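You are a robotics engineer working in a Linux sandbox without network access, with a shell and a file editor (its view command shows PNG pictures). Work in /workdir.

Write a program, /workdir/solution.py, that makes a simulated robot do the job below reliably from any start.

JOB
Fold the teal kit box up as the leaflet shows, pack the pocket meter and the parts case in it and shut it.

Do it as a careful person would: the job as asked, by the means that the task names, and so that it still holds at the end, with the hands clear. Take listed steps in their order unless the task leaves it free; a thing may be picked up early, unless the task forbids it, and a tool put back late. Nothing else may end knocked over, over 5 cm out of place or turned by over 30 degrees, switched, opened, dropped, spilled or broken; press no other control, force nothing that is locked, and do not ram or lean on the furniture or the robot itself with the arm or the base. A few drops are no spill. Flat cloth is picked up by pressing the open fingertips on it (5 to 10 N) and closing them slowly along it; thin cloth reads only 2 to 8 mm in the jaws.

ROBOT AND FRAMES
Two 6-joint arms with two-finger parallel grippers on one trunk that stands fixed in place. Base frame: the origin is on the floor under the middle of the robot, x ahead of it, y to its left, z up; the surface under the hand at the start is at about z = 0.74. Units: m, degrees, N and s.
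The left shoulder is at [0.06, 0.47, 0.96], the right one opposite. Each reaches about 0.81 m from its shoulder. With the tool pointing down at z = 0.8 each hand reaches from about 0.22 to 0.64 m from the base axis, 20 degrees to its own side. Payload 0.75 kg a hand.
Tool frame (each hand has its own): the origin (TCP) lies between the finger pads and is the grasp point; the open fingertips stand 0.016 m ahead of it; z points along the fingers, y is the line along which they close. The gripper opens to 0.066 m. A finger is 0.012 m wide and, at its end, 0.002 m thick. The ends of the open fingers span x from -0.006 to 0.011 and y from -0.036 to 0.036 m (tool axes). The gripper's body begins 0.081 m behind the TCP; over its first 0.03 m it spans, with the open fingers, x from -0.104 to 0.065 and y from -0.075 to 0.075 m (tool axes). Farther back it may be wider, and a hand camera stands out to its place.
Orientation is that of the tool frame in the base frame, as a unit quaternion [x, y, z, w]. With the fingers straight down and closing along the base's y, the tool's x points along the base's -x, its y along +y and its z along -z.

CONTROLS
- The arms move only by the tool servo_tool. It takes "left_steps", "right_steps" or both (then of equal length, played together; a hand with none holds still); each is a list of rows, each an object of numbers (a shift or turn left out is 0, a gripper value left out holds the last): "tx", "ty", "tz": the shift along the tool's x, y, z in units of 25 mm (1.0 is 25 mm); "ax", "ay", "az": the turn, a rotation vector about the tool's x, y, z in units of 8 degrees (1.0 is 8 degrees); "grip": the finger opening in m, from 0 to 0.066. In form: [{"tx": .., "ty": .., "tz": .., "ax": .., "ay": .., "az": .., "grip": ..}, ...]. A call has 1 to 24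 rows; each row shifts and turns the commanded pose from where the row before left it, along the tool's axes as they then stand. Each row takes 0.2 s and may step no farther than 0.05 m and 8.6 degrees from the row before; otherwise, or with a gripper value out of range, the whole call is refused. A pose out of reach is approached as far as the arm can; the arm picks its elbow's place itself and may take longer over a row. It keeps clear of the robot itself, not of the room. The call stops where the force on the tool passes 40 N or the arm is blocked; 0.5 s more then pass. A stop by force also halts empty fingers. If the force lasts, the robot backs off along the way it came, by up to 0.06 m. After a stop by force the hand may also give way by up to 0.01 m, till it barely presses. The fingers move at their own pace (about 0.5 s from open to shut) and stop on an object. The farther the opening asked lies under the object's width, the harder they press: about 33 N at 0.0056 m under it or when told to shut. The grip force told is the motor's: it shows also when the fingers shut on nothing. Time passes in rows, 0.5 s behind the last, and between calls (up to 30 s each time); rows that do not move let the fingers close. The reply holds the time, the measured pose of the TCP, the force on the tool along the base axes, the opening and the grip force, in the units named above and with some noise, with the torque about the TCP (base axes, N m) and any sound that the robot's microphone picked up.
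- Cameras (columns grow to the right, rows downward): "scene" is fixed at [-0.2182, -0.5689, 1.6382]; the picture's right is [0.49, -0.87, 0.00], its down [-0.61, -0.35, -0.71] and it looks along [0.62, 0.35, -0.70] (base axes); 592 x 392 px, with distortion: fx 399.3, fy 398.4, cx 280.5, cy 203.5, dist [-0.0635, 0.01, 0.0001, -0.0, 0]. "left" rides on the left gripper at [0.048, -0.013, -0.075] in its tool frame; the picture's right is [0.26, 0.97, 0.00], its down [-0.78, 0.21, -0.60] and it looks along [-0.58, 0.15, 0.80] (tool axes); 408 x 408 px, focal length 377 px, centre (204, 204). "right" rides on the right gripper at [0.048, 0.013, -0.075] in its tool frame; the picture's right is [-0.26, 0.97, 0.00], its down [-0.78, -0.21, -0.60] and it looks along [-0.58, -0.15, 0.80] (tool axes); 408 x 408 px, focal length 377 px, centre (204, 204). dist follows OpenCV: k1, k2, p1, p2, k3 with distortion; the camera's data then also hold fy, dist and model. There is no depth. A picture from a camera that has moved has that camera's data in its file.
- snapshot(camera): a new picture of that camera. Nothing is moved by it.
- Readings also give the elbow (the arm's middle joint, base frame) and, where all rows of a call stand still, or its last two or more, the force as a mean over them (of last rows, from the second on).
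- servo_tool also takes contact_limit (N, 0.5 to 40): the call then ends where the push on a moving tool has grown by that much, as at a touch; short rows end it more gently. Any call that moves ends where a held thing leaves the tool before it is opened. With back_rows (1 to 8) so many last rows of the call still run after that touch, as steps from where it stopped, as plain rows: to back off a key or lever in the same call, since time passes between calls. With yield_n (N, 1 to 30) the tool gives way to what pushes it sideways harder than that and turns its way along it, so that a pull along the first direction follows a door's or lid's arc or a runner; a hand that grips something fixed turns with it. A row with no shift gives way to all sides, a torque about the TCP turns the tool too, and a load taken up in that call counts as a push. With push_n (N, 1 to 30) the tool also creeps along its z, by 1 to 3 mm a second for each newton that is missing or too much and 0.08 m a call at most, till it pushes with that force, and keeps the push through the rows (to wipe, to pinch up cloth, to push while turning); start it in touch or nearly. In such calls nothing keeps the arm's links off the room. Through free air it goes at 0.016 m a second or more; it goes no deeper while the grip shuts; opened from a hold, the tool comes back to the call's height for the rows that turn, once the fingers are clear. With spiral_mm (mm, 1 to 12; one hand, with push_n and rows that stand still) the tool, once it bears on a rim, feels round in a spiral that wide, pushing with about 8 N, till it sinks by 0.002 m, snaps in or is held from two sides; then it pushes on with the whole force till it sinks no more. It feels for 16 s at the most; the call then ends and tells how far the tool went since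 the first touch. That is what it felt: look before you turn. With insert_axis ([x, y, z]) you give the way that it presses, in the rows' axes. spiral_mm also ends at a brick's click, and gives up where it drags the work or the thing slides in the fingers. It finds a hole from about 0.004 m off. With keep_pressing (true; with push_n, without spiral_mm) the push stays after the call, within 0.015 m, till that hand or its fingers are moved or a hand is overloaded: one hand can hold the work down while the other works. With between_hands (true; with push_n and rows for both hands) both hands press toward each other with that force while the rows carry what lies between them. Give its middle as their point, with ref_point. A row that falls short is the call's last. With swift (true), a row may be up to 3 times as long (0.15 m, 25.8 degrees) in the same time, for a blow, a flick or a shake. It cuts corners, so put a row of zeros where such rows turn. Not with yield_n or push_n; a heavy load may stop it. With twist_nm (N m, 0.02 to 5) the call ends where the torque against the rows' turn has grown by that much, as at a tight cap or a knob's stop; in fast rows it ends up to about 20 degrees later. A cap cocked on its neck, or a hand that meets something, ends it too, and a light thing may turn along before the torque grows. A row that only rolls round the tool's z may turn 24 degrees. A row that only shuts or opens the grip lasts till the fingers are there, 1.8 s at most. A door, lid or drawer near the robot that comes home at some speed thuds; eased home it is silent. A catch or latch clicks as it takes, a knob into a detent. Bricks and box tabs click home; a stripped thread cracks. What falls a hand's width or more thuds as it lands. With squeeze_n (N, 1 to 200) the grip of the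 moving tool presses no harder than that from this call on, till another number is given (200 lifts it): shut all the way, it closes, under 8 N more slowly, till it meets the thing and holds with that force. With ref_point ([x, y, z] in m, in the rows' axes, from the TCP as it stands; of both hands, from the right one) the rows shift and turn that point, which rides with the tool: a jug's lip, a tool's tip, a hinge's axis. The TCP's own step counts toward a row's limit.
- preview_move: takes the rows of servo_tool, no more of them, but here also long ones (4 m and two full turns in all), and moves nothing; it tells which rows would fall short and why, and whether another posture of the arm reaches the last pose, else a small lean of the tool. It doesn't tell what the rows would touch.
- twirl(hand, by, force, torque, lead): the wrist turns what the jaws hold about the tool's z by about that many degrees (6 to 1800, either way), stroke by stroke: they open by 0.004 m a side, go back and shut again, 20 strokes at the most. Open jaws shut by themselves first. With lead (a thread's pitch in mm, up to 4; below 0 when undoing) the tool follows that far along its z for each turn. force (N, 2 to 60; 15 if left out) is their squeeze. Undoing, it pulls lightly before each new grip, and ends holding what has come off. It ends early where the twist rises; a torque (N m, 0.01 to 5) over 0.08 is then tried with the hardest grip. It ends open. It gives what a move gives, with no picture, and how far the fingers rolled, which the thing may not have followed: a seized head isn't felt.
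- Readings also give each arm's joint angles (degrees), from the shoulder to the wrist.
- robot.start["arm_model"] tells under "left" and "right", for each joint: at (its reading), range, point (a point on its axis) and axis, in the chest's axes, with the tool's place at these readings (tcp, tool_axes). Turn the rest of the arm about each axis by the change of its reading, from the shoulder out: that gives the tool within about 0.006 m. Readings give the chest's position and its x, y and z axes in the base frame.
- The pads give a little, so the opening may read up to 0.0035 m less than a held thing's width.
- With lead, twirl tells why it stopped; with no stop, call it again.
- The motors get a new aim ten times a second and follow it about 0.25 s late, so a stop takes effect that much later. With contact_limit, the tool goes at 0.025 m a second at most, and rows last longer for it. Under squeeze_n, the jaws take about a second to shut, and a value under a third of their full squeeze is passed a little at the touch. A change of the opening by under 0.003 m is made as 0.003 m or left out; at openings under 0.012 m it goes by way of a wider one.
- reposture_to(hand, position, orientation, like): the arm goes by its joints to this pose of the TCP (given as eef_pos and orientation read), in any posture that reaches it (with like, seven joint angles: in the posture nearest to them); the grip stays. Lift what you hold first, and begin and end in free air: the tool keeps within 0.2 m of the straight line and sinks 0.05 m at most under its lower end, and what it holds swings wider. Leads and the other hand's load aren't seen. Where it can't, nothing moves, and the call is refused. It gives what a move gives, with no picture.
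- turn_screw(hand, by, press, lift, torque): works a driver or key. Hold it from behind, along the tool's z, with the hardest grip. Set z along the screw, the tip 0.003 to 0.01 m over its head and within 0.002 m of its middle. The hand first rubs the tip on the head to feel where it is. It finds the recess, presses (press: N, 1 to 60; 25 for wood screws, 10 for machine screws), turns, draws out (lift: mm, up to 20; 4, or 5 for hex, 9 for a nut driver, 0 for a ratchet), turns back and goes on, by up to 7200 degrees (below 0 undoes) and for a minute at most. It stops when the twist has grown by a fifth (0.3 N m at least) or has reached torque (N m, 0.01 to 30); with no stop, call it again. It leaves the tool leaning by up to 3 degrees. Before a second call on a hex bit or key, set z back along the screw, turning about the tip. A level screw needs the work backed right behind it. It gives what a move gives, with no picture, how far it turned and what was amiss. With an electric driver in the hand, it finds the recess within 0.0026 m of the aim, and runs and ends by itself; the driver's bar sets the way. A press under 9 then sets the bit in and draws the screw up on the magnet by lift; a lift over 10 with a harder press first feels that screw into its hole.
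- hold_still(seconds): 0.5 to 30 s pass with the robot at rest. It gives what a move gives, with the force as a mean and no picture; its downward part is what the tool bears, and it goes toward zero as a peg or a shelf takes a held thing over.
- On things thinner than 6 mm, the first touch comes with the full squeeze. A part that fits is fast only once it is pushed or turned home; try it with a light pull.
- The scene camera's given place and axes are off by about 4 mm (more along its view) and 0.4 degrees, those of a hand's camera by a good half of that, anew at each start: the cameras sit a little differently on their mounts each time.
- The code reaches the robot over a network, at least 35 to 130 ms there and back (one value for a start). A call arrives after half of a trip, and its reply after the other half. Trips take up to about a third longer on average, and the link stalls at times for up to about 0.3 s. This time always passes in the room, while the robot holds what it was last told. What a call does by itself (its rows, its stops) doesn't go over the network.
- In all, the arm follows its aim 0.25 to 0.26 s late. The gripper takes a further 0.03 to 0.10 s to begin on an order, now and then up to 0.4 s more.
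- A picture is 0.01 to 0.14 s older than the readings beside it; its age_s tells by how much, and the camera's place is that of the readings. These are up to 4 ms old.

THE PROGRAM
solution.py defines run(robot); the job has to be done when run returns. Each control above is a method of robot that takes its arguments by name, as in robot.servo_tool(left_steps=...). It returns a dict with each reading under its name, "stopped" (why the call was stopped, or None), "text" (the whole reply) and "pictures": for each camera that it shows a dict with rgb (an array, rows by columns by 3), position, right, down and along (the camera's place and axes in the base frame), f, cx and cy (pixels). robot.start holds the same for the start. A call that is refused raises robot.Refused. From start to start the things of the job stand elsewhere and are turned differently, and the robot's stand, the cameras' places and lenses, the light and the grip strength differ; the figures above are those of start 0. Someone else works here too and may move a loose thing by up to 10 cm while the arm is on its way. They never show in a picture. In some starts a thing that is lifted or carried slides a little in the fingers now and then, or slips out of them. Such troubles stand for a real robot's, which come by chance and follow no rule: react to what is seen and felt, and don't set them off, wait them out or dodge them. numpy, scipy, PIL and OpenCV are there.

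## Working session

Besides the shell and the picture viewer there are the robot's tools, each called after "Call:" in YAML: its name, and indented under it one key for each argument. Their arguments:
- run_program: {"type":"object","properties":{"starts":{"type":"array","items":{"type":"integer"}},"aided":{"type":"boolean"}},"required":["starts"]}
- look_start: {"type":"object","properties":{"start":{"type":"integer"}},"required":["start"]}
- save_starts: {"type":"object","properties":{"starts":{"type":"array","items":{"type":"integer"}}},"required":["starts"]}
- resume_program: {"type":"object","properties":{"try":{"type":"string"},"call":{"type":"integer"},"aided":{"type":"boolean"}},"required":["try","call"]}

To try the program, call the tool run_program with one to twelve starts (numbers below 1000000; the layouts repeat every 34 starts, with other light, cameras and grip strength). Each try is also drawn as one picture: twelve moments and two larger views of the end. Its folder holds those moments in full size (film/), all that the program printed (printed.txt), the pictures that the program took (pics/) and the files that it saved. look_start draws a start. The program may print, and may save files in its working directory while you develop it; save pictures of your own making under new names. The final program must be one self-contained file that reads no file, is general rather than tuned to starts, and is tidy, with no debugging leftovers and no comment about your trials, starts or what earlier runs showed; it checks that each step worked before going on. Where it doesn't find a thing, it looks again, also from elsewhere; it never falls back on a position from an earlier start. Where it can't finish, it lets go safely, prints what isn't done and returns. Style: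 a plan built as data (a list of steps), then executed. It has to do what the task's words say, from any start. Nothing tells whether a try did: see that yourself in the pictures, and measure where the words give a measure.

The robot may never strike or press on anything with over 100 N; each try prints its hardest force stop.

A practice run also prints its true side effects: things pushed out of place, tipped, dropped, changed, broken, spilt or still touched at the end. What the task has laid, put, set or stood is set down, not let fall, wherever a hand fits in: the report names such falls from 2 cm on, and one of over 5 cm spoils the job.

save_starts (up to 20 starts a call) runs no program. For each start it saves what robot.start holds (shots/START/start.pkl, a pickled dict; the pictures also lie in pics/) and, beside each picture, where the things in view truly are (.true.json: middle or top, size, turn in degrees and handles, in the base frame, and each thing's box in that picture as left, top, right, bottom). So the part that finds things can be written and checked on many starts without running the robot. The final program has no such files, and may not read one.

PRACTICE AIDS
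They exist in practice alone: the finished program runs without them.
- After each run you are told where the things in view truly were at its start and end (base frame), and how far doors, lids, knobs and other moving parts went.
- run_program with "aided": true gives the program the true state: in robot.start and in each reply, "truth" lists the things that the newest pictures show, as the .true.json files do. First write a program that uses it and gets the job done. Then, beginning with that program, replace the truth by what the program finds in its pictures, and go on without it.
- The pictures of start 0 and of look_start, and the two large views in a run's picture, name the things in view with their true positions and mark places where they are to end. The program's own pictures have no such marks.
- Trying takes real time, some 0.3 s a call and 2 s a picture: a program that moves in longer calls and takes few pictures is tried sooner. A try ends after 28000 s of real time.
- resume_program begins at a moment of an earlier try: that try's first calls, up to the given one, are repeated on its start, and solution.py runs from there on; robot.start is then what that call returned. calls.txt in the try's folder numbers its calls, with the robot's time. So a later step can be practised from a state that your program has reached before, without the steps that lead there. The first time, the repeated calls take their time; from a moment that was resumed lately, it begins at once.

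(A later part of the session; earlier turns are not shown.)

```bash
cd /workdir; cat src/h_*.py
```

```text
# ---------------------------------------------------------------- handling the card

Hold = namedtuple('Hold', 'hand spot heading tilt grip force')      # a hand that pins the card down
Grasp = namedtuple('Grasp', 'panel point along')                    # in the coordinates of the flat blank
OUTER, INNER = 1, -1
WALL, WALL_TOP, LID = 49.2, 6.7, 163.1                              # heights of the panels
FLAP_GRASP = Grasp('flap', (0, -313.7), (0, 1))


class Section:
    """An upright plane across a crease of the base: millimetres outward from it and up from the table."""

    def __init__(self, card, crease, outward):
        self.origin, self.outward = card.at(*crease), card.axes @ (*outward, 0)

    def vector(self, v):
        return self.outward * v[0] + UP * v[1]

    def at(self, point):
        return self.origin + self.vector(point) / 1000

    def way(self, point, lean, opening, force=(0, 0), finger=OUTER):
        """A tool that leans to point inward, with its outer or its inner fingertip on a point."""
        across, half = self.vector(polar(-lean)), finger * opening / 2000
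        return Way(self.at(point) - across * half, aim(self.vector(polar(-lean - 90)), across), opening / 1000,
                   self.vector(force), np.array([0, half, 0]))


def chain(*links):
    """The end of links (length, angle) that start at a crease."""
    return (0, HALF_CARD) + sum(length * polar(angle) for length, angle in links)


def pin(bot, hold):
    """Have one hand pin the card down, or none."""
    for hand, arm in bot.arms.items():
        if arm.hold and (arm.hold != hold or np.linalg.norm(arm.tip - bot.card.at(*hold.spot)) > 0.02):
            bot.release(hand)
    if hold and not bot.arms[hold.hand].hold:
        bot.home(OTHER[hold.hand])
        way = Way(bot.card.at(*hold.spot), tool(bot.card.yaw + hold.heading, hold.tilt), hold.grip)
        bot.press_on(hold.hand, bot.choose(hold.hand, either_way_round([way]))[0], hold.force)
        bot.arms[hold.hand].hold, bot.arms[hold.hand].pressing = hold, hold.force


def sweep(card, pose, step):
    """The card on its straight way to another x, y and yaw."""
    change = np.subtract(pose, card.state[:3])
    count = int((np.hypot(*change[:2]) + abs(change[2]) * 0.004) / step) + 2
    return [card.placed(card.state[:3] + change * t) for t in np.linspace(0, 1, count)]


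def drag(bot, pose):
    """Slide the blank over the mat under the fingertips of both hands."""
    cards, paths, force = sweep(bot.card, pose, 0.006), {}, 6
    bot.home('right')
    for hand, spots in (('left', (110, 165, 60)), ('right', (-200, -260, -165))):
        options = [[Way(card.at(x, y, 3), tool(card.yaw - heading * SIDE[hand], tilt), OPEN) for card in cards]
                   for y in spots for x in (0, 42, -42) for heading, tilt in ((60, 15), (90, 15), (40, 25), (75, 30))]
        ways = bot.choose(hand, options, thin=len(cards) // 3, first=0.0003)
        bot.press_on(hand, ways[0], force)
        onward = unit(ways[-1].tip - ways[0].tip + 1e-9)
        ways.append(shifted(ways[-1], onward * 0.005))          # the fingers slip a little
        paths[hand] = [shifted(on_corner(way), UP * -0.001, force=(0.4 * onward - UP) * force) for way in ways]
    bot.play({hand: ways[1:] for hand, ways in paths.items()})
    bot.card = cards[-1]
    for hand in HANDS:
        bot.rise(hand, 0.08)


def prise(bot, hand, section, length, push, angle):
    """Catch a flat panel's cut edge with one fingertip and lever it up, so that it no longer lies flat."""
    def way(point, force=(0, 0)):
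        return section.way(point, 9, 50, force)

    lever = [way(chain((length, a), (HALF_CARD, a - 90)) - (0, 3), polar(a + 90) * min(1, a / 14) * 130 / length - polar(a) * push)
             for a in np.linspace(0, angle, 15)]
    bot.approach(hand, [way((length + 7, 5))] + lever, UP * 0.035)
    bot.run(hand, [way((length + 7, z), (0, -2)) for z in (2, 0, -2, -3)], 0.6)
    floor = (bot.arms[hand].tip - way((length + 7, 0)).tip)[2] * 1000
    bot.run(hand, [way((length + out, floor - 0.5), (-force, -1.5))
                   for out, force in ((7, 0), (5, 0.5), (3, 1), (1, 2), (-1, 3), (-2, 4), (-2, 5))], 0.6)
    caught = bot.arms[hand].tip - way((length, 0)).tip
    bot.run(hand, [shifted(w, caught) for w in lever], 0.6)
    top = length * polar(angle)
    bot.run(hand, through([way(top + (6, 0)), way((length + 10, top[1]))], 0.03), 0.6)


def prise_side(bot, side):
    prise(bot, 'left', Section(bot.card, (side * 86.5, 50), (side, 0)), 48.9, 5.5, 40)


def prise_front(bot):
    prise(bot, 'left', Section(bot.card, (0, 86.5), (0, 1)), 102.6, 3.5, 45)


def prise_lid(bot):
    prise(bot, 'right', Section(bot.card, (0, -86.5), (0, -1)), 252.6, 2.5, 45)


def overbend(card, name, usual):
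    """How far to bend a crease so that it springs back to upright: farther if it has fallen short before."""
    return usual + (np.clip(88 - card[name], 0, 10) if card[name] > 65 else 0)


def raise_side(bot, side):
    """Sweep a side wall well past upright with one finger and keep it there until the crease has set."""
    name, section = side_name(side), Section(bot.card, (side * 86.5, 50), (side, 0))
    start, top = max(15, bot.card[name] - 5), overbend(bot.card, name, 140 - 2 * side)

    def way(angle, share=1.0, out=0):
        edge = chain((48.9, angle), (HALF_CARD, angle - 90))
        point = edge + 12 * polar(-97) if angle < 83 else edge - 11 * polar(angle)
        force = np.interp(angle, [10, 30, 125, 150], [2, 3, 3, 10]) * polar(90 + max(angle, 80 + angle / 9))
        return section.way((point[0] + out, max(point[1], 3)), 7, np.interp(angle, [50, 120, 150], [50, 22, 4]), force * share)

    forth = [way(angle) for angle in np.linspace(start, top, int((top - start) / 6) + 2)]
    bot.approach('left', [way(start - 12, 0, 8)] + forth, UP * 0.05)
    bot.run('left', forth, 0.45)
    bot.wait(30)
    bot.run('left', [way(*key) for key in zip(np.linspace(top - 12, 74, 7), (0.6, 0.3, 0, 0, 0, 0, 0))], 0.45)
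    bot.card = bot.card.bent({name: 87})
    bot.rise('left', 0.05)


def pinching(card, grasp, force=0.0):
    """The way of shut fingers that have a panel between them and push it the way that it folds."""
    panel = [NAMES.index(grasp.panel)]
    normal = card.turns[panel[0], :, 2]
    return Way(card.points(panel, [grasp.point])[0], aim(card.vectors(panel, [grasp.along])[0], -normal), 0.0, normal * force)


def folding(card, grasp, stations, force=0.0):
    """Ways that carry a pinched panel through stations (angles of creases), and the card at their end."""
    ways = []
    for angles in stations:
        end = card.bent(angles)
        distance = np.linalg.norm(pinching(end, grasp).tip - pinching(card, grasp).tip)
        count = int(max(abs(end.state - card.state).max() / 7, distance / 0.018)) + 1
        ways += [pinching(Card(state), grasp, force) for state in np.linspace(card.state, end.state, count + 1)[1:]]
        card = end
    return ways, card


def bend(bot, hand, grasp, stations, dwell, back, force=0.0, entry=None):
    """Pinch a panel, fold it through stations, wait for the crease to set, ease back and let go."""
    start = pinching(bot.card, grasp)
    forth, card = folding(bot.card, grasp, stations, force)
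    ease, card = folding(card, grasp, [back])
    if entry:
        bot.approach(hand, entry + forth, UP * 0.04)
        bot.run(hand, through(entry, 0.008))
    else:
        bot.approach(hand, [start._replace(grip=0.05)] + forth, start.axes[:, 2] * -0.06)
    bot.run(hand, [start] * 4)
    if not 0.0005 < bot.arms[hand].width < 0.006:
        raise Trouble(f'the fingers have missed the {grasp.panel}')
    bot.run(hand, forth)
    bot.wait(dwell)
    away = [shifted(ease[-1], ease[-1].axes[:, 2] * -d / 1000, grip=0.03) for d in (0, 0, 0, 10, 25, 40, 55)]
    bot.card = card
    bot.run(hand, ease + away)


def fold_ear(bot, hand, side, end):
    name = ear_name(side, end)
    grasp = Grasp(name, (side * 110, end * 121.3), (-side, 0))
    bend(bot, hand, grasp, [{name: overbend(bot.card, name, 152)}], 10, {name: 95}, 1.5)


def fold_wing(bot, side):
    name = wing_name(side)
    grasp = Grasp(name, (side * 112, -261.7), polar(90 + side * 20))
    bend(bot, 'right', grasp, [{name: overbend(bot.card, name, 152)}], 15, {name: 95})


def fold_flap(bot):
    stations = [{'back wall': 5, 'lid': 0, 'flap': 106}, {'flap': overbend(bot.card, 'flap', 138)}]
    bend(bot, 'right', FLAP_GRASP, stations, 10, {'back wall': 30, 'flap': 85})
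    bot.card = bot.card.bent({'back wall': 8, 'lid': 12, 'flap': 82})


def edge_height(card, name, y):
    return (card.points([NAMES.index(name)], [(0, y)])[0, 2] - TABLE) * 1000 - HALF_CARD


def raise_lid(bot):
    """Break in the lid's creases, so that it stands off the table; a low lid is scooped up with one finger."""
    entry = None
    if edge_height(bot.card, 'flap', -339) < 60:
        section = Section(bot.card, (0, -86.5), (0, -1))
        entry = [section.way(chain((reach, angle)) + (0, 0.5), lean, 40) for reach, angle, lean in (
            (266, 0, 45), (240, 0, 45), (240, 3, 48), (238, 7, 52), (235, 12, 57), (231, 17, 62), (227, 22, 65))]
        bot.card = bot.card.bent({'back wall': 22, 'lid': 0, 'flap': 0})
    bend(bot, 'right', FLAP_GRASP, [{'back wall': 91, 'lid': 0, 'flap': 0}], 10, {'back wall': 53}, entry=entry)
    bot.card = bot.card.bent({'back wall': 28, 'lid': 15})


def rolling_ways(section, card):
    """The inner finger lifts the front by its inner wall and rolls that over, while the outer one backs the wall."""
    def way(point, lean, opening, force=(0, 0)):
        return section.way(point, lean, opening, force, INNER)

    def behind(wall, roll, reach):
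        return chain((WALL, wall), (WALL_TOP, wall + roll / 2), (reach, wall + roll), (2.5, wall + roll - 90))

    ways, rolled = [], min(90, card['wall top'] + card['inner wall'])
    if card['front wall'] < 25:
        ways += [way(point, 45, 0) for point in ((118.5, 3), (111.5, 2.5), (104.5, 2.5), (97.5, 2.5), (93.5, 5))]
    for wall in np.arange(10 if ways else min(70, card['front wall'] // 5 * 5 - 15), 91, 5):
        point = behind(wall, max(wall / 4.5, rolled), np.interp(wall, [10, 90], [36, 32]))
        ways.append(way(point, 45, np.clip((point[1] - 20) * 0.9, 0, 49), polar(wall + 90) * 2))
    for roll in np.arange(25, 141, 5):
        point, force = behind(90, roll, np.interp(roll, [20, 90, 95, 140], [32, 28, 28, 40])), polar(180 + roll)
        across = (HALF_CARD, np.interp(roll, [95, 140], [22, 24])) - point
        if roll > 90:
            ways.append(way(point, np.degrees(np.arctan2(-across[1], across[0])), np.linalg.norm(across) - 2, force * 4 - (4, 0)))
        elif roll > rolled:
            ways.append(way(point, 45, 49, force * 4.5))
    ways += [way((HALF_CARD - w, z), 0, w, (0, -1)) for w, z in ((41, 22), (41, 17), (40, 12), (38, 8), (36, 5), (34, 4.5))]
    return ways


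def roll_front(bot):
    """Stand the front wall up and roll the inner wall down over the ears."""
    section = Section(bot.card, (0, 86.5), (0, 1))
    ways = rolling_ways(section, bot.card)
    bot.approach('left', ways, UP * 0.04 + section.outward * 0.01)
    bot.clicks = 0
    bot.run('left', ways[1:], 0.4)
    bot.card = bot.card.bent({'front wall': 90, 'wall top': 80, 'inner wall': 95})
    seat_front(bot, section)


def seat_front(bot, section):
    """From astride the front, squeeze its two walls together and push the tabs down to their slots."""
    def way(middle, z, opening, down=0.0):
        return section.way((middle, z), 0, 0, (0, -down))._replace(grip=opening / 1000)

    bot.run('left', [way(HALF_CARD - span / 2, 4.5, opening) for span, opening in (
        (30, 27), (26, 21), (22, 15), (18, 10), (14, 5), (10, 1), (10, 1), (10, 1))], 0.4)
    if bot.arms['left'].width > 0.0125:
        raise Trouble('the inner wall has not gone down over the ears')
    bot.run('left', [way(-3.5, 7.5, 20)] * 2)
    try:
        bot.run('left', [way(-3.5, 7.5, 0)] * 8 + [way(-3.5, 7.5 - k, 0, 2 * k) for k in (1, 2, 3, 4, 4)], squeeze_n=5)
    finally:
        bot.run('left', [way(-3.5, 4.5, 30)] * 3, squeeze_n=200)
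    bot.rise('left', 0.075)


def lock_front(bot):
    """Press on the wall top until the tabs have clicked into their slots."""
    def way(z, force=0):
        return Way(bot.card.at(0, 81, z), aim(-UP, bot.card.x), 0.05, -UP * force)

    bot.home('right')
    bot.approach('left', [way(57)], UP * 0.03)
    bot.run('left', [way(53 - force / 6, force) for force in (4, 4, 8, 8, 12, 12, 16, 16, 20, 20)])
    bot.card = bot.card.bent({'front wall': 90, 'wall top': 90, 'inner wall': 90})
    bot.rise('left')


def shut_lid(bot):
    """Lift the lid from behind and press it home, while the left fingers guide the flap in behind the front."""
    card, section = bot.card, Section(bot.card, (0, -86.5), (0, -1))

    def way(wall, lid, reach, force, off=2):
        slope = wall + lid
        point = chain((WALL, wall), (reach, slope), (off + 5 * abs(polar(slope - 45)[0]), slope - 90))
        return Way(section.at(point), tool(card.yaw + 85, 45), 0.0, section.vector(polar(slope + 90)) * force)

    # back wall, lid, where the fingers are on the lid, their force
    keys = np.array([(36, 22, 152, 1), (58, 33, 150, 1), (75, 30, 100, 1.5), (90, 25, 50, 3), (90, 45, 55, 4),
                     (90, 60, 70, 3), (90, 72, 90, 3), (90, 82, 100, 4)])
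    slope = card['back wall'] + card['lid']
    first = (card['back wall'], card['lid'], np.interp(slope, keys[:, :2].sum(1), keys[:, 2]), 0)
    keys = np.r_[[first], keys[keys[:, :2].sum(1) > min(slope + 8, 160)]]
    ways = [way(*key) for start, end in zip(keys, keys[1:]) for key in np.linspace(start, end, 7)[1:]]
    under = way(*first, 35)
    outside = shifted(under, section.outward * 0.04)
    bot.approach('right', [outside] + ways, section.outward * 0.02 + UP * 0.1)
    bot.run('right', through([outside, under, way(*first, 12)], 0.012) + ways, 0.3)
    holder, bot.arms['left'].hold = bot.arms['left'].way, None
    bot.run('left', through([holder._replace(tip=card.at(0, y, z)) for y, z in ((84, 58), (120, 100))]))
    bot.run('right', [way(*key) for key in np.linspace(keys[-1], (90, 90, 120, 6), 6)[1:]])
    bot.wait(10)
    bot.card = card.bent({'back wall': 90, 'lid': 90, 'flap': 90, wing_name(FAR): 90, wing_name(NEAR): 90})
    bot.rise('right', 0.1)
```

```bash
cd /workdir; cat src/i_*.py src/j_*.py; cat dev/debug.py; cat res
```

```text
# ---------------------------------------------------------------- handling the items

GRIP_HEIGHT = 0.0055
LANE = np.mgrid[0.27:0.441:0.017, -0.53:0.421:0.019].reshape(2, -1).T       # where the hands work low down


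def carry(bot, name, pose, floor, height):
    """Take an item by its long sides, bring it to an x, y and yaw at some height and set it down on a floor."""
    start = bot.items[name]
    hand = 'left' if start[1] > 0 else 'right'
    if pose[1] * SIDE[hand] < -0.15:
        hand = OTHER[hand]
    arm, options = bot.arms[hand], []
    for tilt in (0, 15, -15, 28, -28):
        for half_turn in (-180, 0, 180):
            options += either_way_round([Way(np.r_[start[:2], TABLE + GRIP_HEIGHT], tool(start[2] + 90, tilt), OPEN),
                                         Way(np.r_[pose[:2], TABLE + GRIP_HEIGHT + floor], tool(pose[2] + 90 + half_turn, tilt), 0.046)])
    take, put = bot.choose(hand, options, thin=1, jump=200, first=0.0002)
    bot.fly(hand, shifted(take, UP * 0.07))
    if not lies_at(bot.snapshot(hand), name, start):
        raise Trouble(f'the {name} is no longer where it was seen')
    bot.move(hand, take, learn=True)
    take = take._replace(grip=put.grip)
    bot.run(hand, [take] * 4)
    try:
        outline = item_points(name, start)[:16]
        arm.load = np.c_[(outline - take.tip) @ take.axes, np.full(16, 0.004)]
        for move in (lambda: bot.move(hand, shifted(take, UP * height)), lambda: bot.fly(hand, shifted(put, UP * (height - floor))),
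                     lambda: bot.move(hand, shifted(put, UP * 0.007), learn=True)):
            if not 0.047 < arm.width < 0.056:
                raise Trouble(f'the {name} is not in the fingers')
            move()
        bot.move(hand, shifted(put, UP * -0.0005), 0.004)
    finally:
        arm.load = None
    bot.items[name] = np.array(pose)
    bot.run(hand, [put._replace(grip=0.058)] * 3)
    bot.rise(hand, height + 0.02)


def swept(card, poses):
    """Points of the table that the card passes over on its way through poses."""
    points = []
    for pose in poses:
        for card in sweep(card, pose, 0.03):
            points += [card.points(EDGE_PANEL[::2], EDGE_POINT[::2]), card.points(FACE_PANEL[::3], FACE_POINT[::3])]
    return np.concatenate(points)[:, :2]


def room_of(name, pose, tree):
    return tree.query(item_points(name, pose)[:16, :2])[0].min()


def keep_out(bot, poses, lane):
    return cKDTree(np.r_[swept(bot.card, poses), LANE[:len(LANE) * lane]])


def in_the_way(bot, name, poses, lane):
    return 0 if room_of(name, bot.items[name], keep_out(bot, poses, lane)) > 0.02 else 3


def park(bot, name, poses, lane):
    """Put an item on a bare spot of the bench that the blank and the hands do not need."""
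    side = np.sign(bot.items[name][1])
    hand = 'left' if side > 0 else 'right'
    bot.home(OTHER[hand])
    picture = bot.view(hand, np.array([0.44, 0.39 * side, TABLE]), -10 * side, 12, 0.4)
    bare = ((np.hypot(picture.green, picture.blue) < 0.14) & (picture.clear > 0)).astype(np.float32)
    now, later = keep_out(bot, poses, lane), keep_out(bot, PLACES, True)
    own, other = (cKDTree(item_points(n, bot.items[n])[:16, :2]) for n in sorted(ITEMS, key=lambda n: n != name))

    def merit(pose):
        points = np.concatenate([item_points(name, pose, margin)[:16] for margin in (-0.015, 0.008)])
        free = (sample(bare, picture.project(points), 0) > 0.5) | (own.query(points[:, :2])[0] < 0.035)
        return (3 * min(room_of(name, pose, now), 0.032) + min(room_of(name, pose, later), 0.035) + 0.1 * free.mean()
                + 3 * min(room_of(name, pose, other), 0.03) - 0.02 * np.hypot(pose[0] - 0.45, pose[1] - 0.35 * side)
                - (gap_to_leaflet(np.c_[points, np.full(len(points), 0.04)]) < 0))

    spots = [(x, y * side, yaw) for x in np.arange(0.28, 0.545, 0.02) for y in np.arange(0.3, 0.55, 0.015) for yaw in (0, 90)]
    carry(bot, name, max(spots, key=merit), 0, 0.045)


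def place_in_box(bot, name):
    """An item's x and y in the box frame, and its turn from lying lengthwise."""
    pose = bot.items[name]
    return np.r_[(np.r_[pose[:2], TABLE] - bot.card.centre) @ bot.card.axes[:, :2] * 1000, (pose[2] - bot.card.yaw) % 180 - 90]


def off_berth(bot, name, y):
    return max(abs(place_in_box(bot, name) - (0, y, 0)) / (20, 7, 8))


def pack(bot, name, y):
    carry(bot, name, (*bot.card.at(0, y)[:2], bot.card.yaw + 90), 0.003, 0.075)


# ---------------------------------------------------------------- the plan
# A step: the hand that holds the card, what to look at, how far the goal is missed (up to 1 is good) and the action.

Step = namedtuple('Step', 'text hold look miss act tries', defaults=(4,))
PLACES = [(0.396, 0.1, 0), (0.358, 0.1, 0), (0.372, 0.02, 0)]       # of the blank, for the near side, the far side and the rest
BERTHS = {'pocket meter': 28, 'parts case': -39}                # Y in the box


def does(function, *arguments):
    return lambda bot: function(bot, *arguments)


def seeing(view, *scans):
    return does(Worker.look, view, scans)


def scan(name, low, high, step=5):
    return [{name: angle} for angle in np.arange(low, high + 1, step)]


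def at_least(measure, least, slack):
    """A goal that is met at least, and will do up to slack under it."""
    return lambda bot: 1 + (least - measure(bot.card)) / slack


def bent(name, least, slack):
    return at_least(lambda card: card[name], least, slack)


def front_roll(card):
    return min(card['wall top'] + card['inner wall'], 2 * card['front wall'])


SEEING_ITEM = {name: does(Worker.look_for, name) for name in ITEMS}


def clearing_steps(poses, lane):
    return [Step(f'put the {name} out of the way', None, SEEING_ITEM[name],
                 does(in_the_way, name, poses, lane), does(park, name, poses, lane)) for name in ITEMS]


def placing_step(pose):
    def miss(bot):
        return max(abs(bot.card.state[:3] - pose) / (0.01, 0.02, 3))

    return Step('slide the blank within reach', None, seeing(View('left', (0, 30, 0), -90, 20, 0.36)), miss, does(drag, pose), 6)


def side_steps(side):
    name, hold = side_name(side), Hold('right', (-20 * side, -15, 3), 85 + 7 * side, 45, 0, 20)
    look = seeing(View('left', (side * 100, 70, 10), -90 - side * 100, 30 - 5 * side, 0.26),
                  scan(name, 0, 110), *(scan(ear_name(side, end), -40, 20) for end in (FRONT, BACK)))
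    return [Step(f'prise up the {name}', hold, look, bent(name, 9, 2), does(prise_side, side), 8),
            Step(f'raise the {name}', hold, look, bent(name, 83.5, 3), does(raise_side, side))]


def ear_steps(hold, view, end):
    look = seeing(view, *(scan(ear_name(side, end), -42, 120, 6) for side in (FAR, NEAR)))
    return [Step(f'fold in the {ear_name(side, end)}', hold, look, bent(ear_name(side, end), 85, 4),
                 does(fold_ear, view.hand, side, end)) for side in (FAR, NEAR)]


def front_steps():
    hold = Hold('right', (0, -30, 3), 88, 40, 0, 17)
    look = seeing(View('left', (0, 125, 10), -90, 35, 0.28),
                  [{'front wall': wall, 'wall top': roll / 2, 'inner wall': roll / 2}
                   for wall in (0, 3, 6, 10, 15, 20, 30, 40, 50, 60, 70, 80, 90) for roll in (0, 8, 16, 30, 50, 70, 90, 120, 150, 180)])
    return [Step('prise up the front', hold, look, at_least(lambda card: edge_height(card, 'inner wall', 189), 8, 2), prise_front, 8),
            Step('roll the front over the ears', hold, look, at_least(front_roll, 160, 5), roll_front),
            Step('lock the front', None, look, lambda bot: 3 * (bot.clicks < 2), lock_front, 3)]


def lid_scan(slopes):
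    return [{'back wall': slope * share, 'lid': slope * (1 - share)} for slope in slopes for share in (0.1, 0.4, 0.7, 1)]


def lid_steps():
    hold = Hold('left', (0, 28, 3), -90, 12, OPEN, 12)
    edge = seeing(View('right', (0, -250, 20), 90, 35, 0.33), lid_scan((0, 2, 4, 7, 10, 15, 20, 27, 35, 42, 50, 60)))
    wings = seeing(View('right', (0, -215, 65), 90, 20, 0.3), lid_scan(range(10, 60, 5)),
                   *(scan(wing_name(side), -20, 110) for side in (FAR, NEAR)), scan('flap', -30, 110))
    return [Step('prise up the lid', hold, edge, at_least(lambda card: edge_height(card, 'flap', -339), 8, 2), prise_lid, 8),
            Step('raise the lid', hold, edge, at_least(lambda card: edge_height(card, 'lid', -299), 85, 20), raise_lid),
            *(Step(f'fold in the {wing_name(side)}', hold, wings, bent(wing_name(side), 84, 4), does(fold_wing, side))
              for side in (FAR, NEAR)),
            Step('fold in the flap', hold, wings, bent('flap', 77, 4), fold_flap)]


def shutting_step():
    look = seeing(View('right', (0, -90, 50), 35, 30, 0.38),
                  [{'back wall': wall, 'lid': lid} for wall in (0, 10, 20, 35, 50, 60, 70, 80, 90) for lid in range(0, 91, 10)])
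    shut = at_least(lambda card: min(card['back wall'] + card['lid'] - 90, card['back wall'] + 3), 87, 2)
    return Step('shut the lid', Hold('left', (0, 83, 54), -90, 30, 0, 14), look, shut, shut_lid)


PLAN = [Step('find the blank', None, Worker.survey, lambda bot: 3 * (not bot.calibrated), lambda bot: None, 2),
        *(Step(f'find the {name}', None, SEEING_ITEM[name], lambda bot: 0, None, 2) for name in reversed(ITEMS)),
        *clearing_steps(PLACES[:1], False),
        placing_step(PLACES[0]),
        *clearing_steps(PLACES, True),
        *side_steps(NEAR),
        placing_step(PLACES[1]),
        *side_steps(FAR),
        placing_step(PLACES[2]),
        *ear_steps(Hold('right', (0, -200, 3), 60, 15, OPEN, 10), View('left', (0, 100, 20), -90, 25, 0.3), FRONT),
        *ear_steps(Hold('left', (0, 165, 3), -60, 15, OPEN, 10), View('right', (0, -100, 20), 90, 25, 0.3), BACK),
        *front_steps(),
        *lid_steps(),
        *(Step(f'pack the {name}', None, SEEING_ITEM[name], does(off_berth, name, y), does(pack, name, y), 5)
          for name, y in BERTHS.items()),
        shutting_step()]


def perform(bot, step):
    """Look and act until the step's goal is seen; tell whether it was."""
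    for attempt in range(step.tries + 1):
        try:
            pin(bot, step.hold)
            if step.look not in bot.seen:
                step.look(bot)
                bot.seen.add(step.look)
            miss = step.miss(bot)
            if miss <= 1 or attempt == step.tries:
                return miss <= 2
            bot.seen.clear()
            pin(bot, step.hold)
            step.act(bot)
        except (Trouble, bot.robot.Refused) as trouble:
            print(f'{step.text}: {trouble}')
            bot.seen.clear()
            bot.withdraw()
    return False


def run(robot):
    bot = Worker(robot)
    for index, step in enumerate(PLAN):
        if not perform(bot, step):
            print('Not done:', '; '.join(step.text for step in PLAN[index:]))
            break
    else:
        print('The box is folded, packed and shut.')
    for hand in HANDS:
        try:
            bot.release(hand)
            bot.home(hand)
        except (Trouble, robot.Refused) as trouble:
            print(f'the {hand} hand stays where it is: {trouble}')


# ================================================================ DEV LAYER
import pickle, os, sys, time, traceback, builtins
np.set_printoptions(precision=3, suppress=True, linewidth=200)
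OUT = open('out.txt', 'w'); VERB = open('verb.txt', 'w'); LOOKS = []; STATES = []; G = {}
OPT = eval(open('/workdir/dev/opt.txt').read()) if os.path.exists('/workdir/dev/opt.txt') else {}
def say(*a): builtins.print(*a, file=OUT, flush=True); builtins.print(*a, file=VERB, flush=True)
def print(*a): say('   !!', ' '.join(map(str, a))[:130])
TN = {'far side': 'left side', 'near side': 'right side', 'far wing': 'left lid wing', 'near wing': 'right lid wing', 'flap': 'lid flap'}
for s_, t_ in (('far', 'left'), ('near', 'right')):
    for e_ in ('front', 'back'): TN[f'{s_} {e_} ear'] = f'{t_} {e_} ear'
SHORT = {n: ''.join(w[0] for w in n.split()) for n in NAMES[1:] if not n.startswith('tab')}; SHORT.update({'lid': 'lid', 'flap': 'fl', 'far wing': 'fwg', 'near wing': 'nwg'})
fm = lambda v, k=1000, d=1: '[%s]' % ' '.join('%.*f' % (d, x) for x in np.asarray(v, float) * k)
class Proxy:
    def __init__(s, robot):
        s.r = robot; s.start = robot.start; s.Refused = robot.Refused; s.n = 0; s.truth = {}; s.fresh = set(); s.t = robot.start['t']; s.note(robot.start)
    def note(s, r):
        s.t = r.get('t', s.t)
        if 'truth' in r: s.fresh = set()
        for t in r.get('truth', []): n = t['name'].replace('teal kit box ', ''); s.truth[n] = t; s.fresh.add(n)
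        if 'left_eef_pos' in r: s.last = r
        extra = [l for l in r['text'].split('\n') if not l.startswith(('left_', 'right_', 'chest', 't:', 'taken')) and 'joints allow' not in l and 'stops so far' not in l]
        if extra and s.n: say('   >>', f'#{s.n}', ' / '.join(extra)[:150])
    def __getattr__(s, name):
        f = getattr(s.r, name)
        def call(**kw):
            r = f(**kw); s.n += 1; s.note(r)
            if name == 'snapshot': s.data = r['pictures'][kw['camera']]
            return r
        return call
    def angles(s): return {n: s.truth[TN.get(n, n)]['now'] for n in SHORT if TN.get(n, n) in s.fresh}
    def box(s):
        t = s.truth.get('teal kit box')
        return None if t is None else np.r_[t['centre'][:2], (t['yaw'] + 360) % 360 - 180]
def compare(bot):
    p = bot.robot; b = p.box(); a = p.angles(); c = bot.card
    o = 'pose %s %.1f' % (fm(c.state[:2], d=0), c.yaw)
    if b is not None: o += ' err %s %.1f' % (fm(c.state[:2] - b[:2]), c.yaw - b[2])
    return o + ' ' + ' '.join('%s=%.0f' % (SHORT[n], c[n]) + ('/%.0f' % a[n] if n in a and abs(a[n] - c[n]) > 1.5 else '' if n in a else '?') for n in SHORT if abs(c[n]) > 2.5 or abs(a.get(n, 0)) > 2.5)
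_play = Mover.play
def play(self, paths, *a, **kw):
    try: _play(self, paths, *a, **kw)
    finally:
        p = self.robot; caller = [f.name for f in traceback.extract_stack()[:-1] if f.name not in ('run', 'play', '<lambda>', 'wrapped')][-2:]
        for h, ways in paths.items():
            arm = self.arms[h]; B = self.card.axes
            builtins.print(f'#{p.n} {p.t:.0f}s {"/".join(caller)} {h[0]} tip', fm((arm.tip - self.card.centre) @ B), 'err', fm((arm.tip - ways[-1].tip) @ B), 'F', fm(np.array(p.last[h + '_contact_force']) @ B, 1, 0),
                           'w%.1f' % (arm.width * 1000), 'q', fm(arm.q, 1, 0), '|', p.box(), ' '.join('%s=%.0f' % (SHORT[n], v) for n, v in p.angles().items() if abs(v) > 1.5), file=VERB, flush=True)
Mover.play = play
_track = track
def track(picture, error, card, scans):
    t = time.process_time(); s = _track(picture, error, card, scans); p = G['bot'].robot
    LOOKS.append(dict(kind='track', n=p.n, step=G['step'], data=p.data, hand=picture.hand, q=picture.q, error=error, card=card.state, scans=scans, result=s.card.state, box=p.box(), angles=p.angles()))
    G['seen'] = '#%d %d/%d %.1fs' % (p.n, s.found.sum(), s.shown.sum(), time.process_time() - t)
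    if not s.found.sum() > max(45, 0.62 * s.shown.sum()): say('   poor track', G['seen'])
    return s
_look = Worker.look
def look(self, view, scans=()): _look(self, view, scans); say('   look', G.get('seen', ''), compare(self))
_snapshot = Worker.snapshot
def snapshot(self, hand=None):
    pic = _snapshot(self, hand); p = self.robot
    LOOKS.append(dict(kind='snap', n=p.n, step=G['step'], data=p.data, hand=hand, q=pic.q, error=hand and self.arms[hand].error, card=self.card.state, box=p.box(), angles=p.angles(), truth=dict(p.truth)))
    return pic
Worker.snapshot = snapshot
_calibrate = calibrate
def calibrate(views, card, mounts):
    r = _calibrate(views, card, mounts); say('   calibrate', len(views), fm(r[2], 1)); return r
_survey = Worker.survey
def survey(self):
    _survey(self); say('   survey', compare(self))
    for h, arm in self.arms.items(): say('     ', h, fm(arm.error[:6], 1), fm(arm.error[6:12]), fm(arm.error[12:], 1))
_look_for = Worker.look_for
def look_for(self, name):
    _look_for(self, name); t = self.robot.truth.get(name); e = self.items[name]
    say('   found', name, f'#{self.robot.n}', fm(e[:2], d=0), '%.0f' % e[2], *(() if t is None else ('err', fm(e[:2] - t['centre'][:2]), '%.0f' % ((e[2] - t['yaw'] + 90) % 180 - 90), 'z', t['centre'][2], 'tilt', t.get('tilt'))))
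def swap(f):
    for old, new in ((_look, look), (_look_for, look_for), (_survey, survey)):
        if f is old: return new
        for cell in getattr(f, '__closure__', None) or ():
            if cell.cell_contents is old: cell.cell_contents = new
    return f
Worker.look, Worker.look_for, Worker.survey = look, look_for, survey
_fly = Mover.route
def route(self, hand, goal):
    r = _fly(self, hand, goal)
    if r[0] < -0.004: builtins.print('   tight route', hand, round(r[0] * 1000), file=VERB)
    return r
Mover.route = route
def state(bot): return dict(arms={h: dict(vars(a), hold=a.hold and tuple(a.hold)) for h, a in bot.arms.items()}, card=bot.card.state, items=dict(bot.items), clicks=bot.clicks, unsure=set(bot.unsure), calibrated=bot.calibrated, mounts={h: tuple(m) for h, m in bot.mounts.items()})
def mark(bot, what):
    STATES.append(pickle.dumps(dict(index=G['index'], n=bot.robot.n, t=bot.robot.t, what=what, truth=bot.robot.truth, **state(bot))))
class Done(BaseException): pass
_perform = perform
def perform(bot, step):
    G['index'] = i = PLAN.index(step); G['step'] = step.text; G['bot'] = bot
    if i < G.get('from', 0): return True
    if i > OPT.get('until', 99): raise Done
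    if G.pop('load', None):
        st = G['st']; bot.card = Card(st['card']); bot.items = st['items']; bot.clicks = st['clicks']; bot.unsure = st['unsure']; bot.calibrated = st['calibrated']; bot.mounts = {h: Camera(*m) for h, m in st['mounts'].items()}
        for h, a in bot.arms.items(): vars(a).update(st['arms'][h]); a.hold = a.hold and Hold(*a.hold)
        bot.robot.n = st['n']; bot.robot.truth = {**st['truth'], **bot.robot.truth}
    say(f'{i} #{bot.robot.n} {bot.robot.t:.0f}s {step.text}'); mark(bot, 'start')
    def act(bot): say(f'   act #{bot.robot.n}'); mark(bot, 'act'); step.act(bot)
    return _perform(bot, step._replace(look=swap(step.look), act=act))
_run = run
def run(robot):
    if robot.start['t'] > 0:
        k = int(os.getcwd().split('start')[-1]); G['st'] = st = pickle.load(open(f'/workdir/dev/resume{k}.pkl', 'rb')); G['from'] = OPT.get('from', st['index']); G['load'] = True
        global Picture
        _init = Worker.__init__
        def init(self, robot): Mover.__init__(self, robot); self.seen = set()
        Worker.__init__ = init
    p = Proxy(robot); t = time.time()
    try: _run(p)
    except Done: pass
    except Exception: say(traceback.format_exc())
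    finally:
        say(f'end #{p.n} {p.t:.0f}s real {time.time() - t:.0f}s cpu {time.process_time():.0f}s')
        pickle.dump(LOOKS, open('looks.pkl', 'wb')); pickle.dump(STATES, open('states.pkl', 'wb'))
#!/usr/bin/env python3
# res RUN_startK CALL : prepare resuming at that call
import sys,pickle
d='/workdir/runs/'+sys.argv[1]
st=[s for s in map(pickle.loads,pickle.load(open(d+'/states.pkl','rb'))) if s['n']==int(sys.argv[2])][-1]
pickle.dump(st,open('/workdir/dev/resume%s.pkl'%d.split('start')[-1],'wb')); print(st['index'],st['what'],st['t'])
```

```bash
cd /workdir; ./mk; ls dev/opt.txt; nproc; free -g
```

```text
1788 solution.py
2
               total        used        free      shared  buff/cache   available
Mem:               3           0           3           0           0           3
Swap:              0           0           0
ls: cannot access 'dev/opt.txt': No such file or directory
```

Call:
run_program:
  starts: [0,2,3,4]
  aided: true

```text
start 0: the program ran to its end; ended at 1033 s after 378 calls; force stops 1, the hardest at 40 N; side effects: none; picture: runs/056_start0/film.png
truly, at the start (base frame, m): teal kit box middle [0.414, -0.004, 0.742], turned 169.0 degrees; pocket meter middle [0.435, 0.295, 0.748], turned 27.0 degrees; teal kit box inside top [0.413, -0.005, 0.743], turned 169.0 degrees; parts case middle [0.573, -0.283, 0.748], turned -154.0 degrees; teal kit box right front ear middle [0.326, 0.128, 0.742], turned to 0.0 degrees (shut 90.0, open 0.0); teal kit box wall top middle [0.44, 0.133, 0.742], turned to 0.0 degrees (shut 90.0, open 0.0); teal kit box inner wall middle [0.445, 0.16, 0.742], turned to 0.0 degrees (shut 90.0, open 0.0); teal kit box front wall middle [0.434, 0.106, 0.742], turned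 to 0.0 degrees (shut 90.0, open 0.0); teal kit box right side middle [0.304, 0.017, 0.742], turned to -0.0 degrees (shut 90.0, open 0.0); teal kit box left front ear middle [0.544, 0.086, 0.742], turned to 0.0 degrees (shut 90.0, open 0.0); teal kit box right back ear middle [0.284, -0.092, 0.742], turned to -0.0 degrees (shut 90.0, open 0.0); teal kit box left side middle [0.523, -0.025, 0.742], turned to -0.0 degrees (shut 90.0, open 0.0); parts holder middle [0.58, -0.86, 0.75], turned -90.0 degrees; teal kit box back wall middle [0.393, -0.113, 0.742], turned to -0.1 degrees (shut 90.0, open 0.0); orange pulley middle [0.351, 0.475, 0.762], turned 180.0 degrees; box leaflet middle [0.68, 0.042, 0.873], turned -101.0 degrees
truly, at the end (base frame, m): teal kit box middle [0.377, 0.019, 0.741], turned 180.0 degrees; pocket meter middle [0.383, 0.045, 0.751], turned 89.0 degrees; teal kit box inside top [0.377, 0.017, 0.743], turned 180.0 degrees; orange pulley middle [0.351, 0.475, 0.762], turned 180.0 degrees; pulley rest middle [0.35, 0.475, 0.745], turned -90.0 degrees; teal kit box wall top middle [0.378, 0.103, 0.791], turned to 88.6 degrees (shut 90.0, open 0.0); teal kit box front wall middle [0.378, 0.106, 0.766], turned to 89.4 degrees (shut 90.0, open 0.0); white bearing cap middle [0.389, 0.567, 0.762], turned -90.0 degrees; blue thumb nut middle [0.3, 0.56, 0.747], turned -90.0 degrees; white bearing post middle [0.461, 0.567, 0.773], turned -90.0 degrees; teal kit box back wall middle [0.377, -0.069, 0.766], turned to 87.2 degrees (shut 90.0, open 0.0); teal kit box right back ear middle [0.317, -0.064, 0.766], turned to 89.4 degrees (shut 90.0, open 0.0); teal kit box left back ear middle [0.436, -0.065, 0.766], turned to 89.4 degrees (shut 90.0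, open 0.0); green brush holder middle [0.384, 0.623, 0.777], turned -90.0 degrees; motor parts holder middle [0.425, 0.595, 0.75], turned -90.0 degrees; teal kit box lid middle [0.377, 0.012, 0.793], turned to 90.7 degrees (shut 90.0, open 0.0)
truly, parts that move: teal kit box right front ear turns from 90 (shut) to 0 (open) degrees: 0 at the start, -26 to 153.2 on the way, 89.6 at the end; teal kit box wall top turns from 90 (shut) to 0 (open) degrees: 0 at the start, -0.4 to 97.5 on the way, 88.6 at the end; teal kit box inner wall turns from 90 (shut) to 0 (open) degrees: 0 at the start, -0.1 to 109.4 on the way, 90.6 at the end; teal kit box front wall turns from 90 (shut) to 0 (open) degrees: 0 at the start, -1.3 to 90.7 on the way, 89.4 at the end; teal kit box right side turns from 90 (shut) to 0 (open) degrees: -0 at the start, -0 to 145.4 on the way, 89.5 at the end; teal kit box left front ear turns from 90 (shut) to 0 (open) degrees: 0 at the start, -28 to 148.7 on the way, 89.6 at the end; teal kit box right back ear turns from 90 (shut) to 0 (open) degrees: -0 at the start, -25.9 to 152.8 on the way, 89.4 at the end; teal kit box left side turns from 90 (shut) to 0 (open) degrees: -0 at the start, -0 to 146.8 on the way, 89.7 at the end

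start 2: the program ran to its end; ended at 1147 s after 423 calls; force stops 1, the hardest at 40 N; side effects: none; picture: runs/056_start2/film.png
truly, at the start (base frame, m): teal kit box middle [0.425, -0.064, 0.741], turned 157.0 degrees; pocket meter middle [0.312, 0.273, 0.748], turned 66.0 degrees; teal kit box inside top [0.424, -0.066, 0.743], turned 157.0 degrees; parts case middle [0.357, -0.4, 0.751], turned -47.0 degrees; teal kit box right front ear middle [0.367, 0.083, 0.742], turned to -0.0 degrees (shut 90.0, open 0.0); teal kit box right side middle [0.322, -0.02, 0.742], turned to -0.0 degrees (shut 90.0, open 0.0); teal kit box front wall middle [0.468, 0.038, 0.741], turned to -0.0 degrees (shut 90.0, open 0.0); teal kit box wall top middle [0.479, 0.064, 0.741], turned to -0.0 degrees (shut 90.0, open 0.0); teal kit box inner wall middle [0.49, 0.089, 0.741], turned to -0.0 degrees (shut 90.0, open 0.0); teal kit box left lid wing middle [0.431, -0.306, 0.742], turned to 0.0 degrees (shut 90.0, open 0.0); teal kit box lid middle [0.339, -0.264, 0.742], turned to 0.0 degrees (shut 90.0, open 0.0); teal kit box right back ear middle [0.279, -0.122, 0.741], turned to 0.0 degrees (shut 90.0, open 0.0); teal kit box back wall middle [0.381, -0.166, 0.741], turned to -0.0 degrees (shut 90.0, open 0.0); teal kit box left back ear middle [0.483, -0.209, 0.741], turned to 0.0 degrees (shut 90.0, open 0.0); teal kit box lid flap middle [0.299, -0.357, 0.741], turned to -0.0 degrees (shut 90.0, open 0.0); teal kit box left front ear middle [0.571, -0.004, 0.742], turned to 0.0 degrees (shut 90.0, open 0.0)
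truly, at the end (base frame, m): teal kit box middle [0.387, 0.053, 0.741], turned -175.0 degrees; pocket meter middle [0.386, 0.081, 0.751], turned 95.0 degrees; teal kit box inside top [0.387, 0.051, 0.743], turned -175.0 degrees; orange pulley middle [0.351, 0.475, 0.762], turned 180.0 degrees; pulley rest middle [0.35, 0.475, 0.745], turned -90.0 degrees; teal kit box wall top middle [0.38, 0.136, 0.791], turned to 90.5 degrees (shut 90.0, open 0.0); teal kit box front wall middle [0.38, 0.139, 0.766], turned to 89.4 degrees (shut 90.0, open 0.0); teal kit box inner wall middle [0.38, 0.132, 0.766], turned to 88.6 degrees (shut 90.0, open 0.0); white bearing cap middle [0.389, 0.567, 0.762], turned -90.0 degrees; blue thumb nut middle [0.3, 0.56, 0.747], turned -90.0 degrees; teal kit box lid middle [0.388, 0.045, 0.792], turned to 91.3 degrees (shut 90.0, open 0.0); teal kit box right lid wing middle [0.305, 0.042, 0.773], turned to 87.8 degrees (shut 90.0, open 0.0); teal kit box right side middle [0.301, 0.045, 0.766], turned to 89.5 degrees (shut 90.0, open 0.0); green brush holder middle [0.384, 0.623, 0.777], turned -90.0 degrees; motor parts holder middle [0.425, 0.595, 0.75], turned -90.0 degrees; teal kit box right back ear middle [0.335, -0.036, 0.766], turned to 89.4 degrees (shut 90.0, open 0.0)
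truly, parts that move: teal kit box right front ear turns from 90 (shut) to 0 (open) degrees: -0 at the start, -28.7 to 153.3 on the way, 90 at the end; teal kit box right side turns from 90 (shut) to 0 (open) degrees: -0 at the start, -0 to 146.9 on the way, 89.5 at the end; teal kit box front wall turns from 90 (shut) to 0 (open) degrees: -0 at the start, -3.6 to 90.6 on the way, 89.4 at the end; teal kit box wall top turns from 90 (shut) to 0 (open) degrees: -0 at the start, -0.2 to 98 on the way, 90.5 at the end; teal kit box inner wall turns from 90 (shut) to 0 (open) degrees: -0 at the start, -0 to 109.9 on the way, 88.6 at the end; teal kit box left lid wing turns from 90 (shut) to 0 (open) degrees: 0 at the start, 0 to 146.6 on the way, 87.8 at the end; teal kit box lid turns from 90 (shut) to 0 (open) degrees: 0 at the start, -0.4 to 91.9 on the way, 91.3 at the end; teal kit box right back ear turns from 90 (shut) to 0 (open) degrees: 0 at the start, -28.6 to 152.5 on the way, 89.4 at the end

start 3: the program ran to its end; ended at 1185 s after 444 calls; force stops 0; side effects: none; picture: runs/056_start3/film.png
truly, at the start (base frame, m): teal kit box middle [0.354, 0.154, 0.741], turned -168.0 degrees; pocket meter middle [0.407, 0.42, 0.748], turned 84.0 degrees; teal kit box inside top [0.354, 0.153, 0.743], turned -168.0 degrees; teal kit box lid middle [0.398, -0.058, 0.741], turned to 0.0 degrees (shut 90.0, open 0.0); teal kit box right lid wing middle [0.3, -0.082, 0.741], turned to 0.0 degrees (shut 90.0, open 0.0); teal kit box back wall middle [0.376, 0.045, 0.741], turned to -0.0 degrees (shut 90.0, open 0.0); teal kit box right back ear middle [0.268, 0.023, 0.741], turned to 0.0 degrees (shut 90.0, open 0.0); teal kit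 box lid flap middle [0.418, -0.158, 0.741], turned to 0.0 degrees (shut 90.0, open 0.0); teal kit box left lid wing middle [0.497, -0.041, 0.741], turned to 0.0 degrees (shut 90.0, open 0.0); teal kit box left back ear middle [0.485, 0.069, 0.741], turned to 0.0 degrees (shut 90.0, open 0.0); teal kit box left front ear middle [0.44, 0.287, 0.741], turned to -0.0 degrees (shut 90.0, open 0.0); teal kit box inner wall middle [0.32, 0.318, 0.741], turned to 0.0 degrees (shut 90.0, open 0.0); teal kit box wall top middle [0.325, 0.291, 0.741], turned to -0.0 degrees (shut 90.0, open 0.0); teal kit box right side middle [0.245, 0.132, 0.741], turned to 0.0 degrees (shut 90.0, open 0.0); teal kit box front wall middle [0.331, 0.263, 0.741], turned to -0.0 degrees (shut 90.0, open 0.0); box leaflet middle [0.658, 0.028, 0.873], turned -101.0 degrees
truly, at the end (base frame, m): teal kit box middle [0.395, 0.228, 0.741], turned -179.0 degrees; pocket meter middle [0.4, 0.263, 0.751], turned -90.0 degrees; teal kit box inside top [0.395, 0.227, 0.743], turned -179.0 degrees; parts case middle [0.394, 0.193, 0.751], turned 92.0 degrees; teal kit box wall top middle [0.394, 0.312, 0.791], turned to 83.7 degrees (shut 90.0, open 0.0); teal kit box front wall middle [0.394, 0.315, 0.766], turned to 89.4 degrees (shut 90.0, open 0.0); teal kit box inner wall middle [0.394, 0.308, 0.767], turned to 95.4 degrees (shut 90.0, open 0.0); teal kit box right side middle [0.308, 0.228, 0.766], turned to 88.9 degrees (shut 90.0, open 0.0); teal kit box right lid wing middle [0.314, 0.102, 0.858], turned to 88.3 degrees (shut 90.0, open 0.0); teal kit box left side middle [0.482, 0.229, 0.766], turned to 88.9 degrees (shut 90.0, open 0.0); teal kit box right back ear middle [0.336, 0.145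, 0.766], turned to 89.6 degrees (shut 90.0, open 0.0); teal kit box lid flap middle [0.396, 0.087, 0.937], turned to 81.3 degrees (shut 90.0, open 0.0); teal kit box lid middle [0.396, 0.085, 0.85], turned to 41.4 degrees (shut 90.0, open 0.0); teal kit box left back ear middle [0.455, 0.145, 0.766], turned to 88.3 degrees (shut 90.0, open 0.0); teal kit box back wall middle [0.396, 0.122, 0.756], turned to 36.4 degrees (shut 90.0, open 0.0); teal kit box left lid wing middle [0.48, 0.104, 0.858], turned to 84.8 degrees (shut 90.0, open 0.0)
truly, parts that move: teal kit box lid turns from 90 (shut) to 0 (open) degrees: 0 at the start, -1.2 to 74.1 on the way, 41.4 at the end; teal kit box right lid wing turns from 90 (shut) to 0 (open) degrees: 0 at the start, 0 to 148 on the way, 88.3 at the end; teal kit box back wall turns from 90 (shut) to 0 (open) degrees: -0 at the start, -2 to 91.2 on the way, 36.4 at the end; teal kit box right back ear turns from 90 (shut) to 0 (open) degrees: 0 at the start, -25.2 to 150.5 on the way, 89.6 at the end; teal kit box lid flap turns from 90 (shut) to 0 (open) degrees: 0 at the start, -19.4 to 136.2 on the way, 81.3 at the end; teal kit box left lid wing turns from 90 (shut) to 0 (open) degrees: 0 at the start, -0.2 to 142.7 on the way, 84.8 at the end; teal kit box left back ear turns from 90 (shut) to 0 (open) degrees: 0 at the start, -24.7 to 148.6 on the way, 88.3 at the end; teal kit box left front ear turns from 90 (shut) to 0 (open) degrees: -0 at the start, -24.8 to 150.3 on the way, 89.6 at the end

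start 4: the program ran to its end; ended at 769 s after 285 calls; force stops 0; side effects: none; picture: runs/056_start4/film.png
truly, at the start (base frame, m): teal kit box middle [0.385, 0.005, 0.742], turned 153.0 degrees; pocket meter middle [0.394, 0.318, 0.748], turned 79.0 degrees; teal kit box inside top [0.384, 0.003, 0.743], turned 153.0 degrees; parts case middle [0.532, -0.318, 0.748], turned 147.0 degrees; teal kit box left lid wing middle [0.374, -0.238, 0.741], turned to 0.0 degrees (shut 90.0, open 0.0); teal kit box left back ear middle [0.433, -0.144, 0.742], turned to -0.0 degrees (shut 90.0, open 0.0); teal kit box lid middle [0.286, -0.189, 0.741], turned to 0.1 degrees (shut 90.0, open 0.0); teal kit box back wall middle [0.334, -0.094, 0.742], turned to -0.1 degrees (shut 90.0, open 0.0); teal kit box lid flap middle [0.239, -0.279, 0.741], turned to -0.0 degrees (shut 90.0, open 0.0); teal kit box left side middle [0.484, -0.046, 0.742], turned to -0.0 degrees (shut 90.0, open 0.0); teal kit box right lid wing middle [0.194, -0.145, 0.741], turned to 0.0 degrees (shut 90.0, open 0.0); teal kit box right back ear middle [0.235, -0.043, 0.742], turned to -0.0 degrees (shut 90.0, open 0.0); teal kit box right side middle [0.286, 0.055, 0.742], turned to -0.0 degrees (shut 90.0, open 0.0); teal kit box right front ear middle [0.337, 0.155, 0.742], turned to 0.0 degrees (shut 90.0, open 0.0); teal kit box front wall middle [0.435, 0.104, 0.742], turned to 0.0 degrees (shut 90.0, open 0.0); teal kit box wall top middle [0.448, 0.129, 0.742], turned to 0.0 degrees (shut 90.0, open 0.0)
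truly, at the end (base frame, m): teal kit box middle [0.378, 0.02, 0.742], turned 180.0 degrees; pocket meter middle [0.544, 0.349, 0.748], turned 91.0 degrees; teal kit box inside top [0.378, 0.018, 0.743], turned 180.0 degrees; parts case middle [0.532, -0.318, 0.748], turned 147.0 degrees; teal kit box lid flap middle [0.377, -0.299, 0.742], turned to 0.2 degrees (shut 90.0, open 0.0); orange pulley middle [0.401, 0.475, 0.762], turned 180.0 degrees; teal kit box lid middle [0.377, -0.197, 0.741], turned to 0.0 degrees (shut 90.0, open 0.0); teal kit box right lid wing middle [0.276, -0.201, 0.742], turned to 0.1 degrees (shut 90.0, open 0.0); pulley rest middle [0.4, 0.475, 0.745], turned -90.0 degrees; teal kit box left lid wing middle [0.478, -0.201, 0.742], turned to 0.2 degrees (shut 90.0, open 0.0); teal kit box wall top middle [0.378, 0.103, 0.791], turned to 89.5 degrees (shut 90.0, open 0.0); teal kit box front wall middle [0.378, 0.107, 0.766], turned to 89.4 degrees (shut 90.0, open 0.0); teal kit box back wall middle [0.378, -0.091, 0.742], turned to -0.0 degrees (shut 90.0, open 0.0); teal kit box right back ear middle [0.318, -0.063, 0.766], turned to 90.4 degrees (shut 90.0, open 0.0); teal kit box left back ear middle [0.437, -0.064, 0.766], turned to 88.4 degrees (shut 90.0, open 0.0); teal kit box right side middle [0.291, 0.02, 0.766], turned to 89.2 degrees (shut 90.0, open 0.0)
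truly, parts that move: teal kit box left lid wing turns from 90 (shut) to 0 (open) degrees: 0 at the start, 0 to 0.2 on the way, 0.2 at the end; teal kit box left back ear turns from 90 (shut) to 0 (open) degrees: -0 at the start, -27.9 to 148.8 on the way, 88.4 at the end; teal kit box lid turns from 90 (shut) to 0 (open) degrees: 0.1 at the start, -0.3 to 0.5 on the way, 0 at the end; teal kit box back wall turns from 90 (shut) to 0 (open) degrees: -0.1 at the start, -0.6 to 0.2 on the way, -0 at the end; teal kit box lid flap turns from 90 (shut) to 0 (open) degrees: -0 at the start, -0 to 0.3 on the way, 0.2 at the end; teal kit box left side turns from 90 (shut) to 0 (open) degrees: -0 at the start, -0 to 146.7 on the way, 89.2 at the end; teal kit box right lid wing turns from 90 (shut) to 0 (open) degrees: 0 at the start, 0 to 0.1 on the way, 0.1 at the end; teal kit box right back ear turns from 90 (shut) to 0 (open) degrees: -0 at the start, -23.5 to 152 on the way, 90.4 at the end
```

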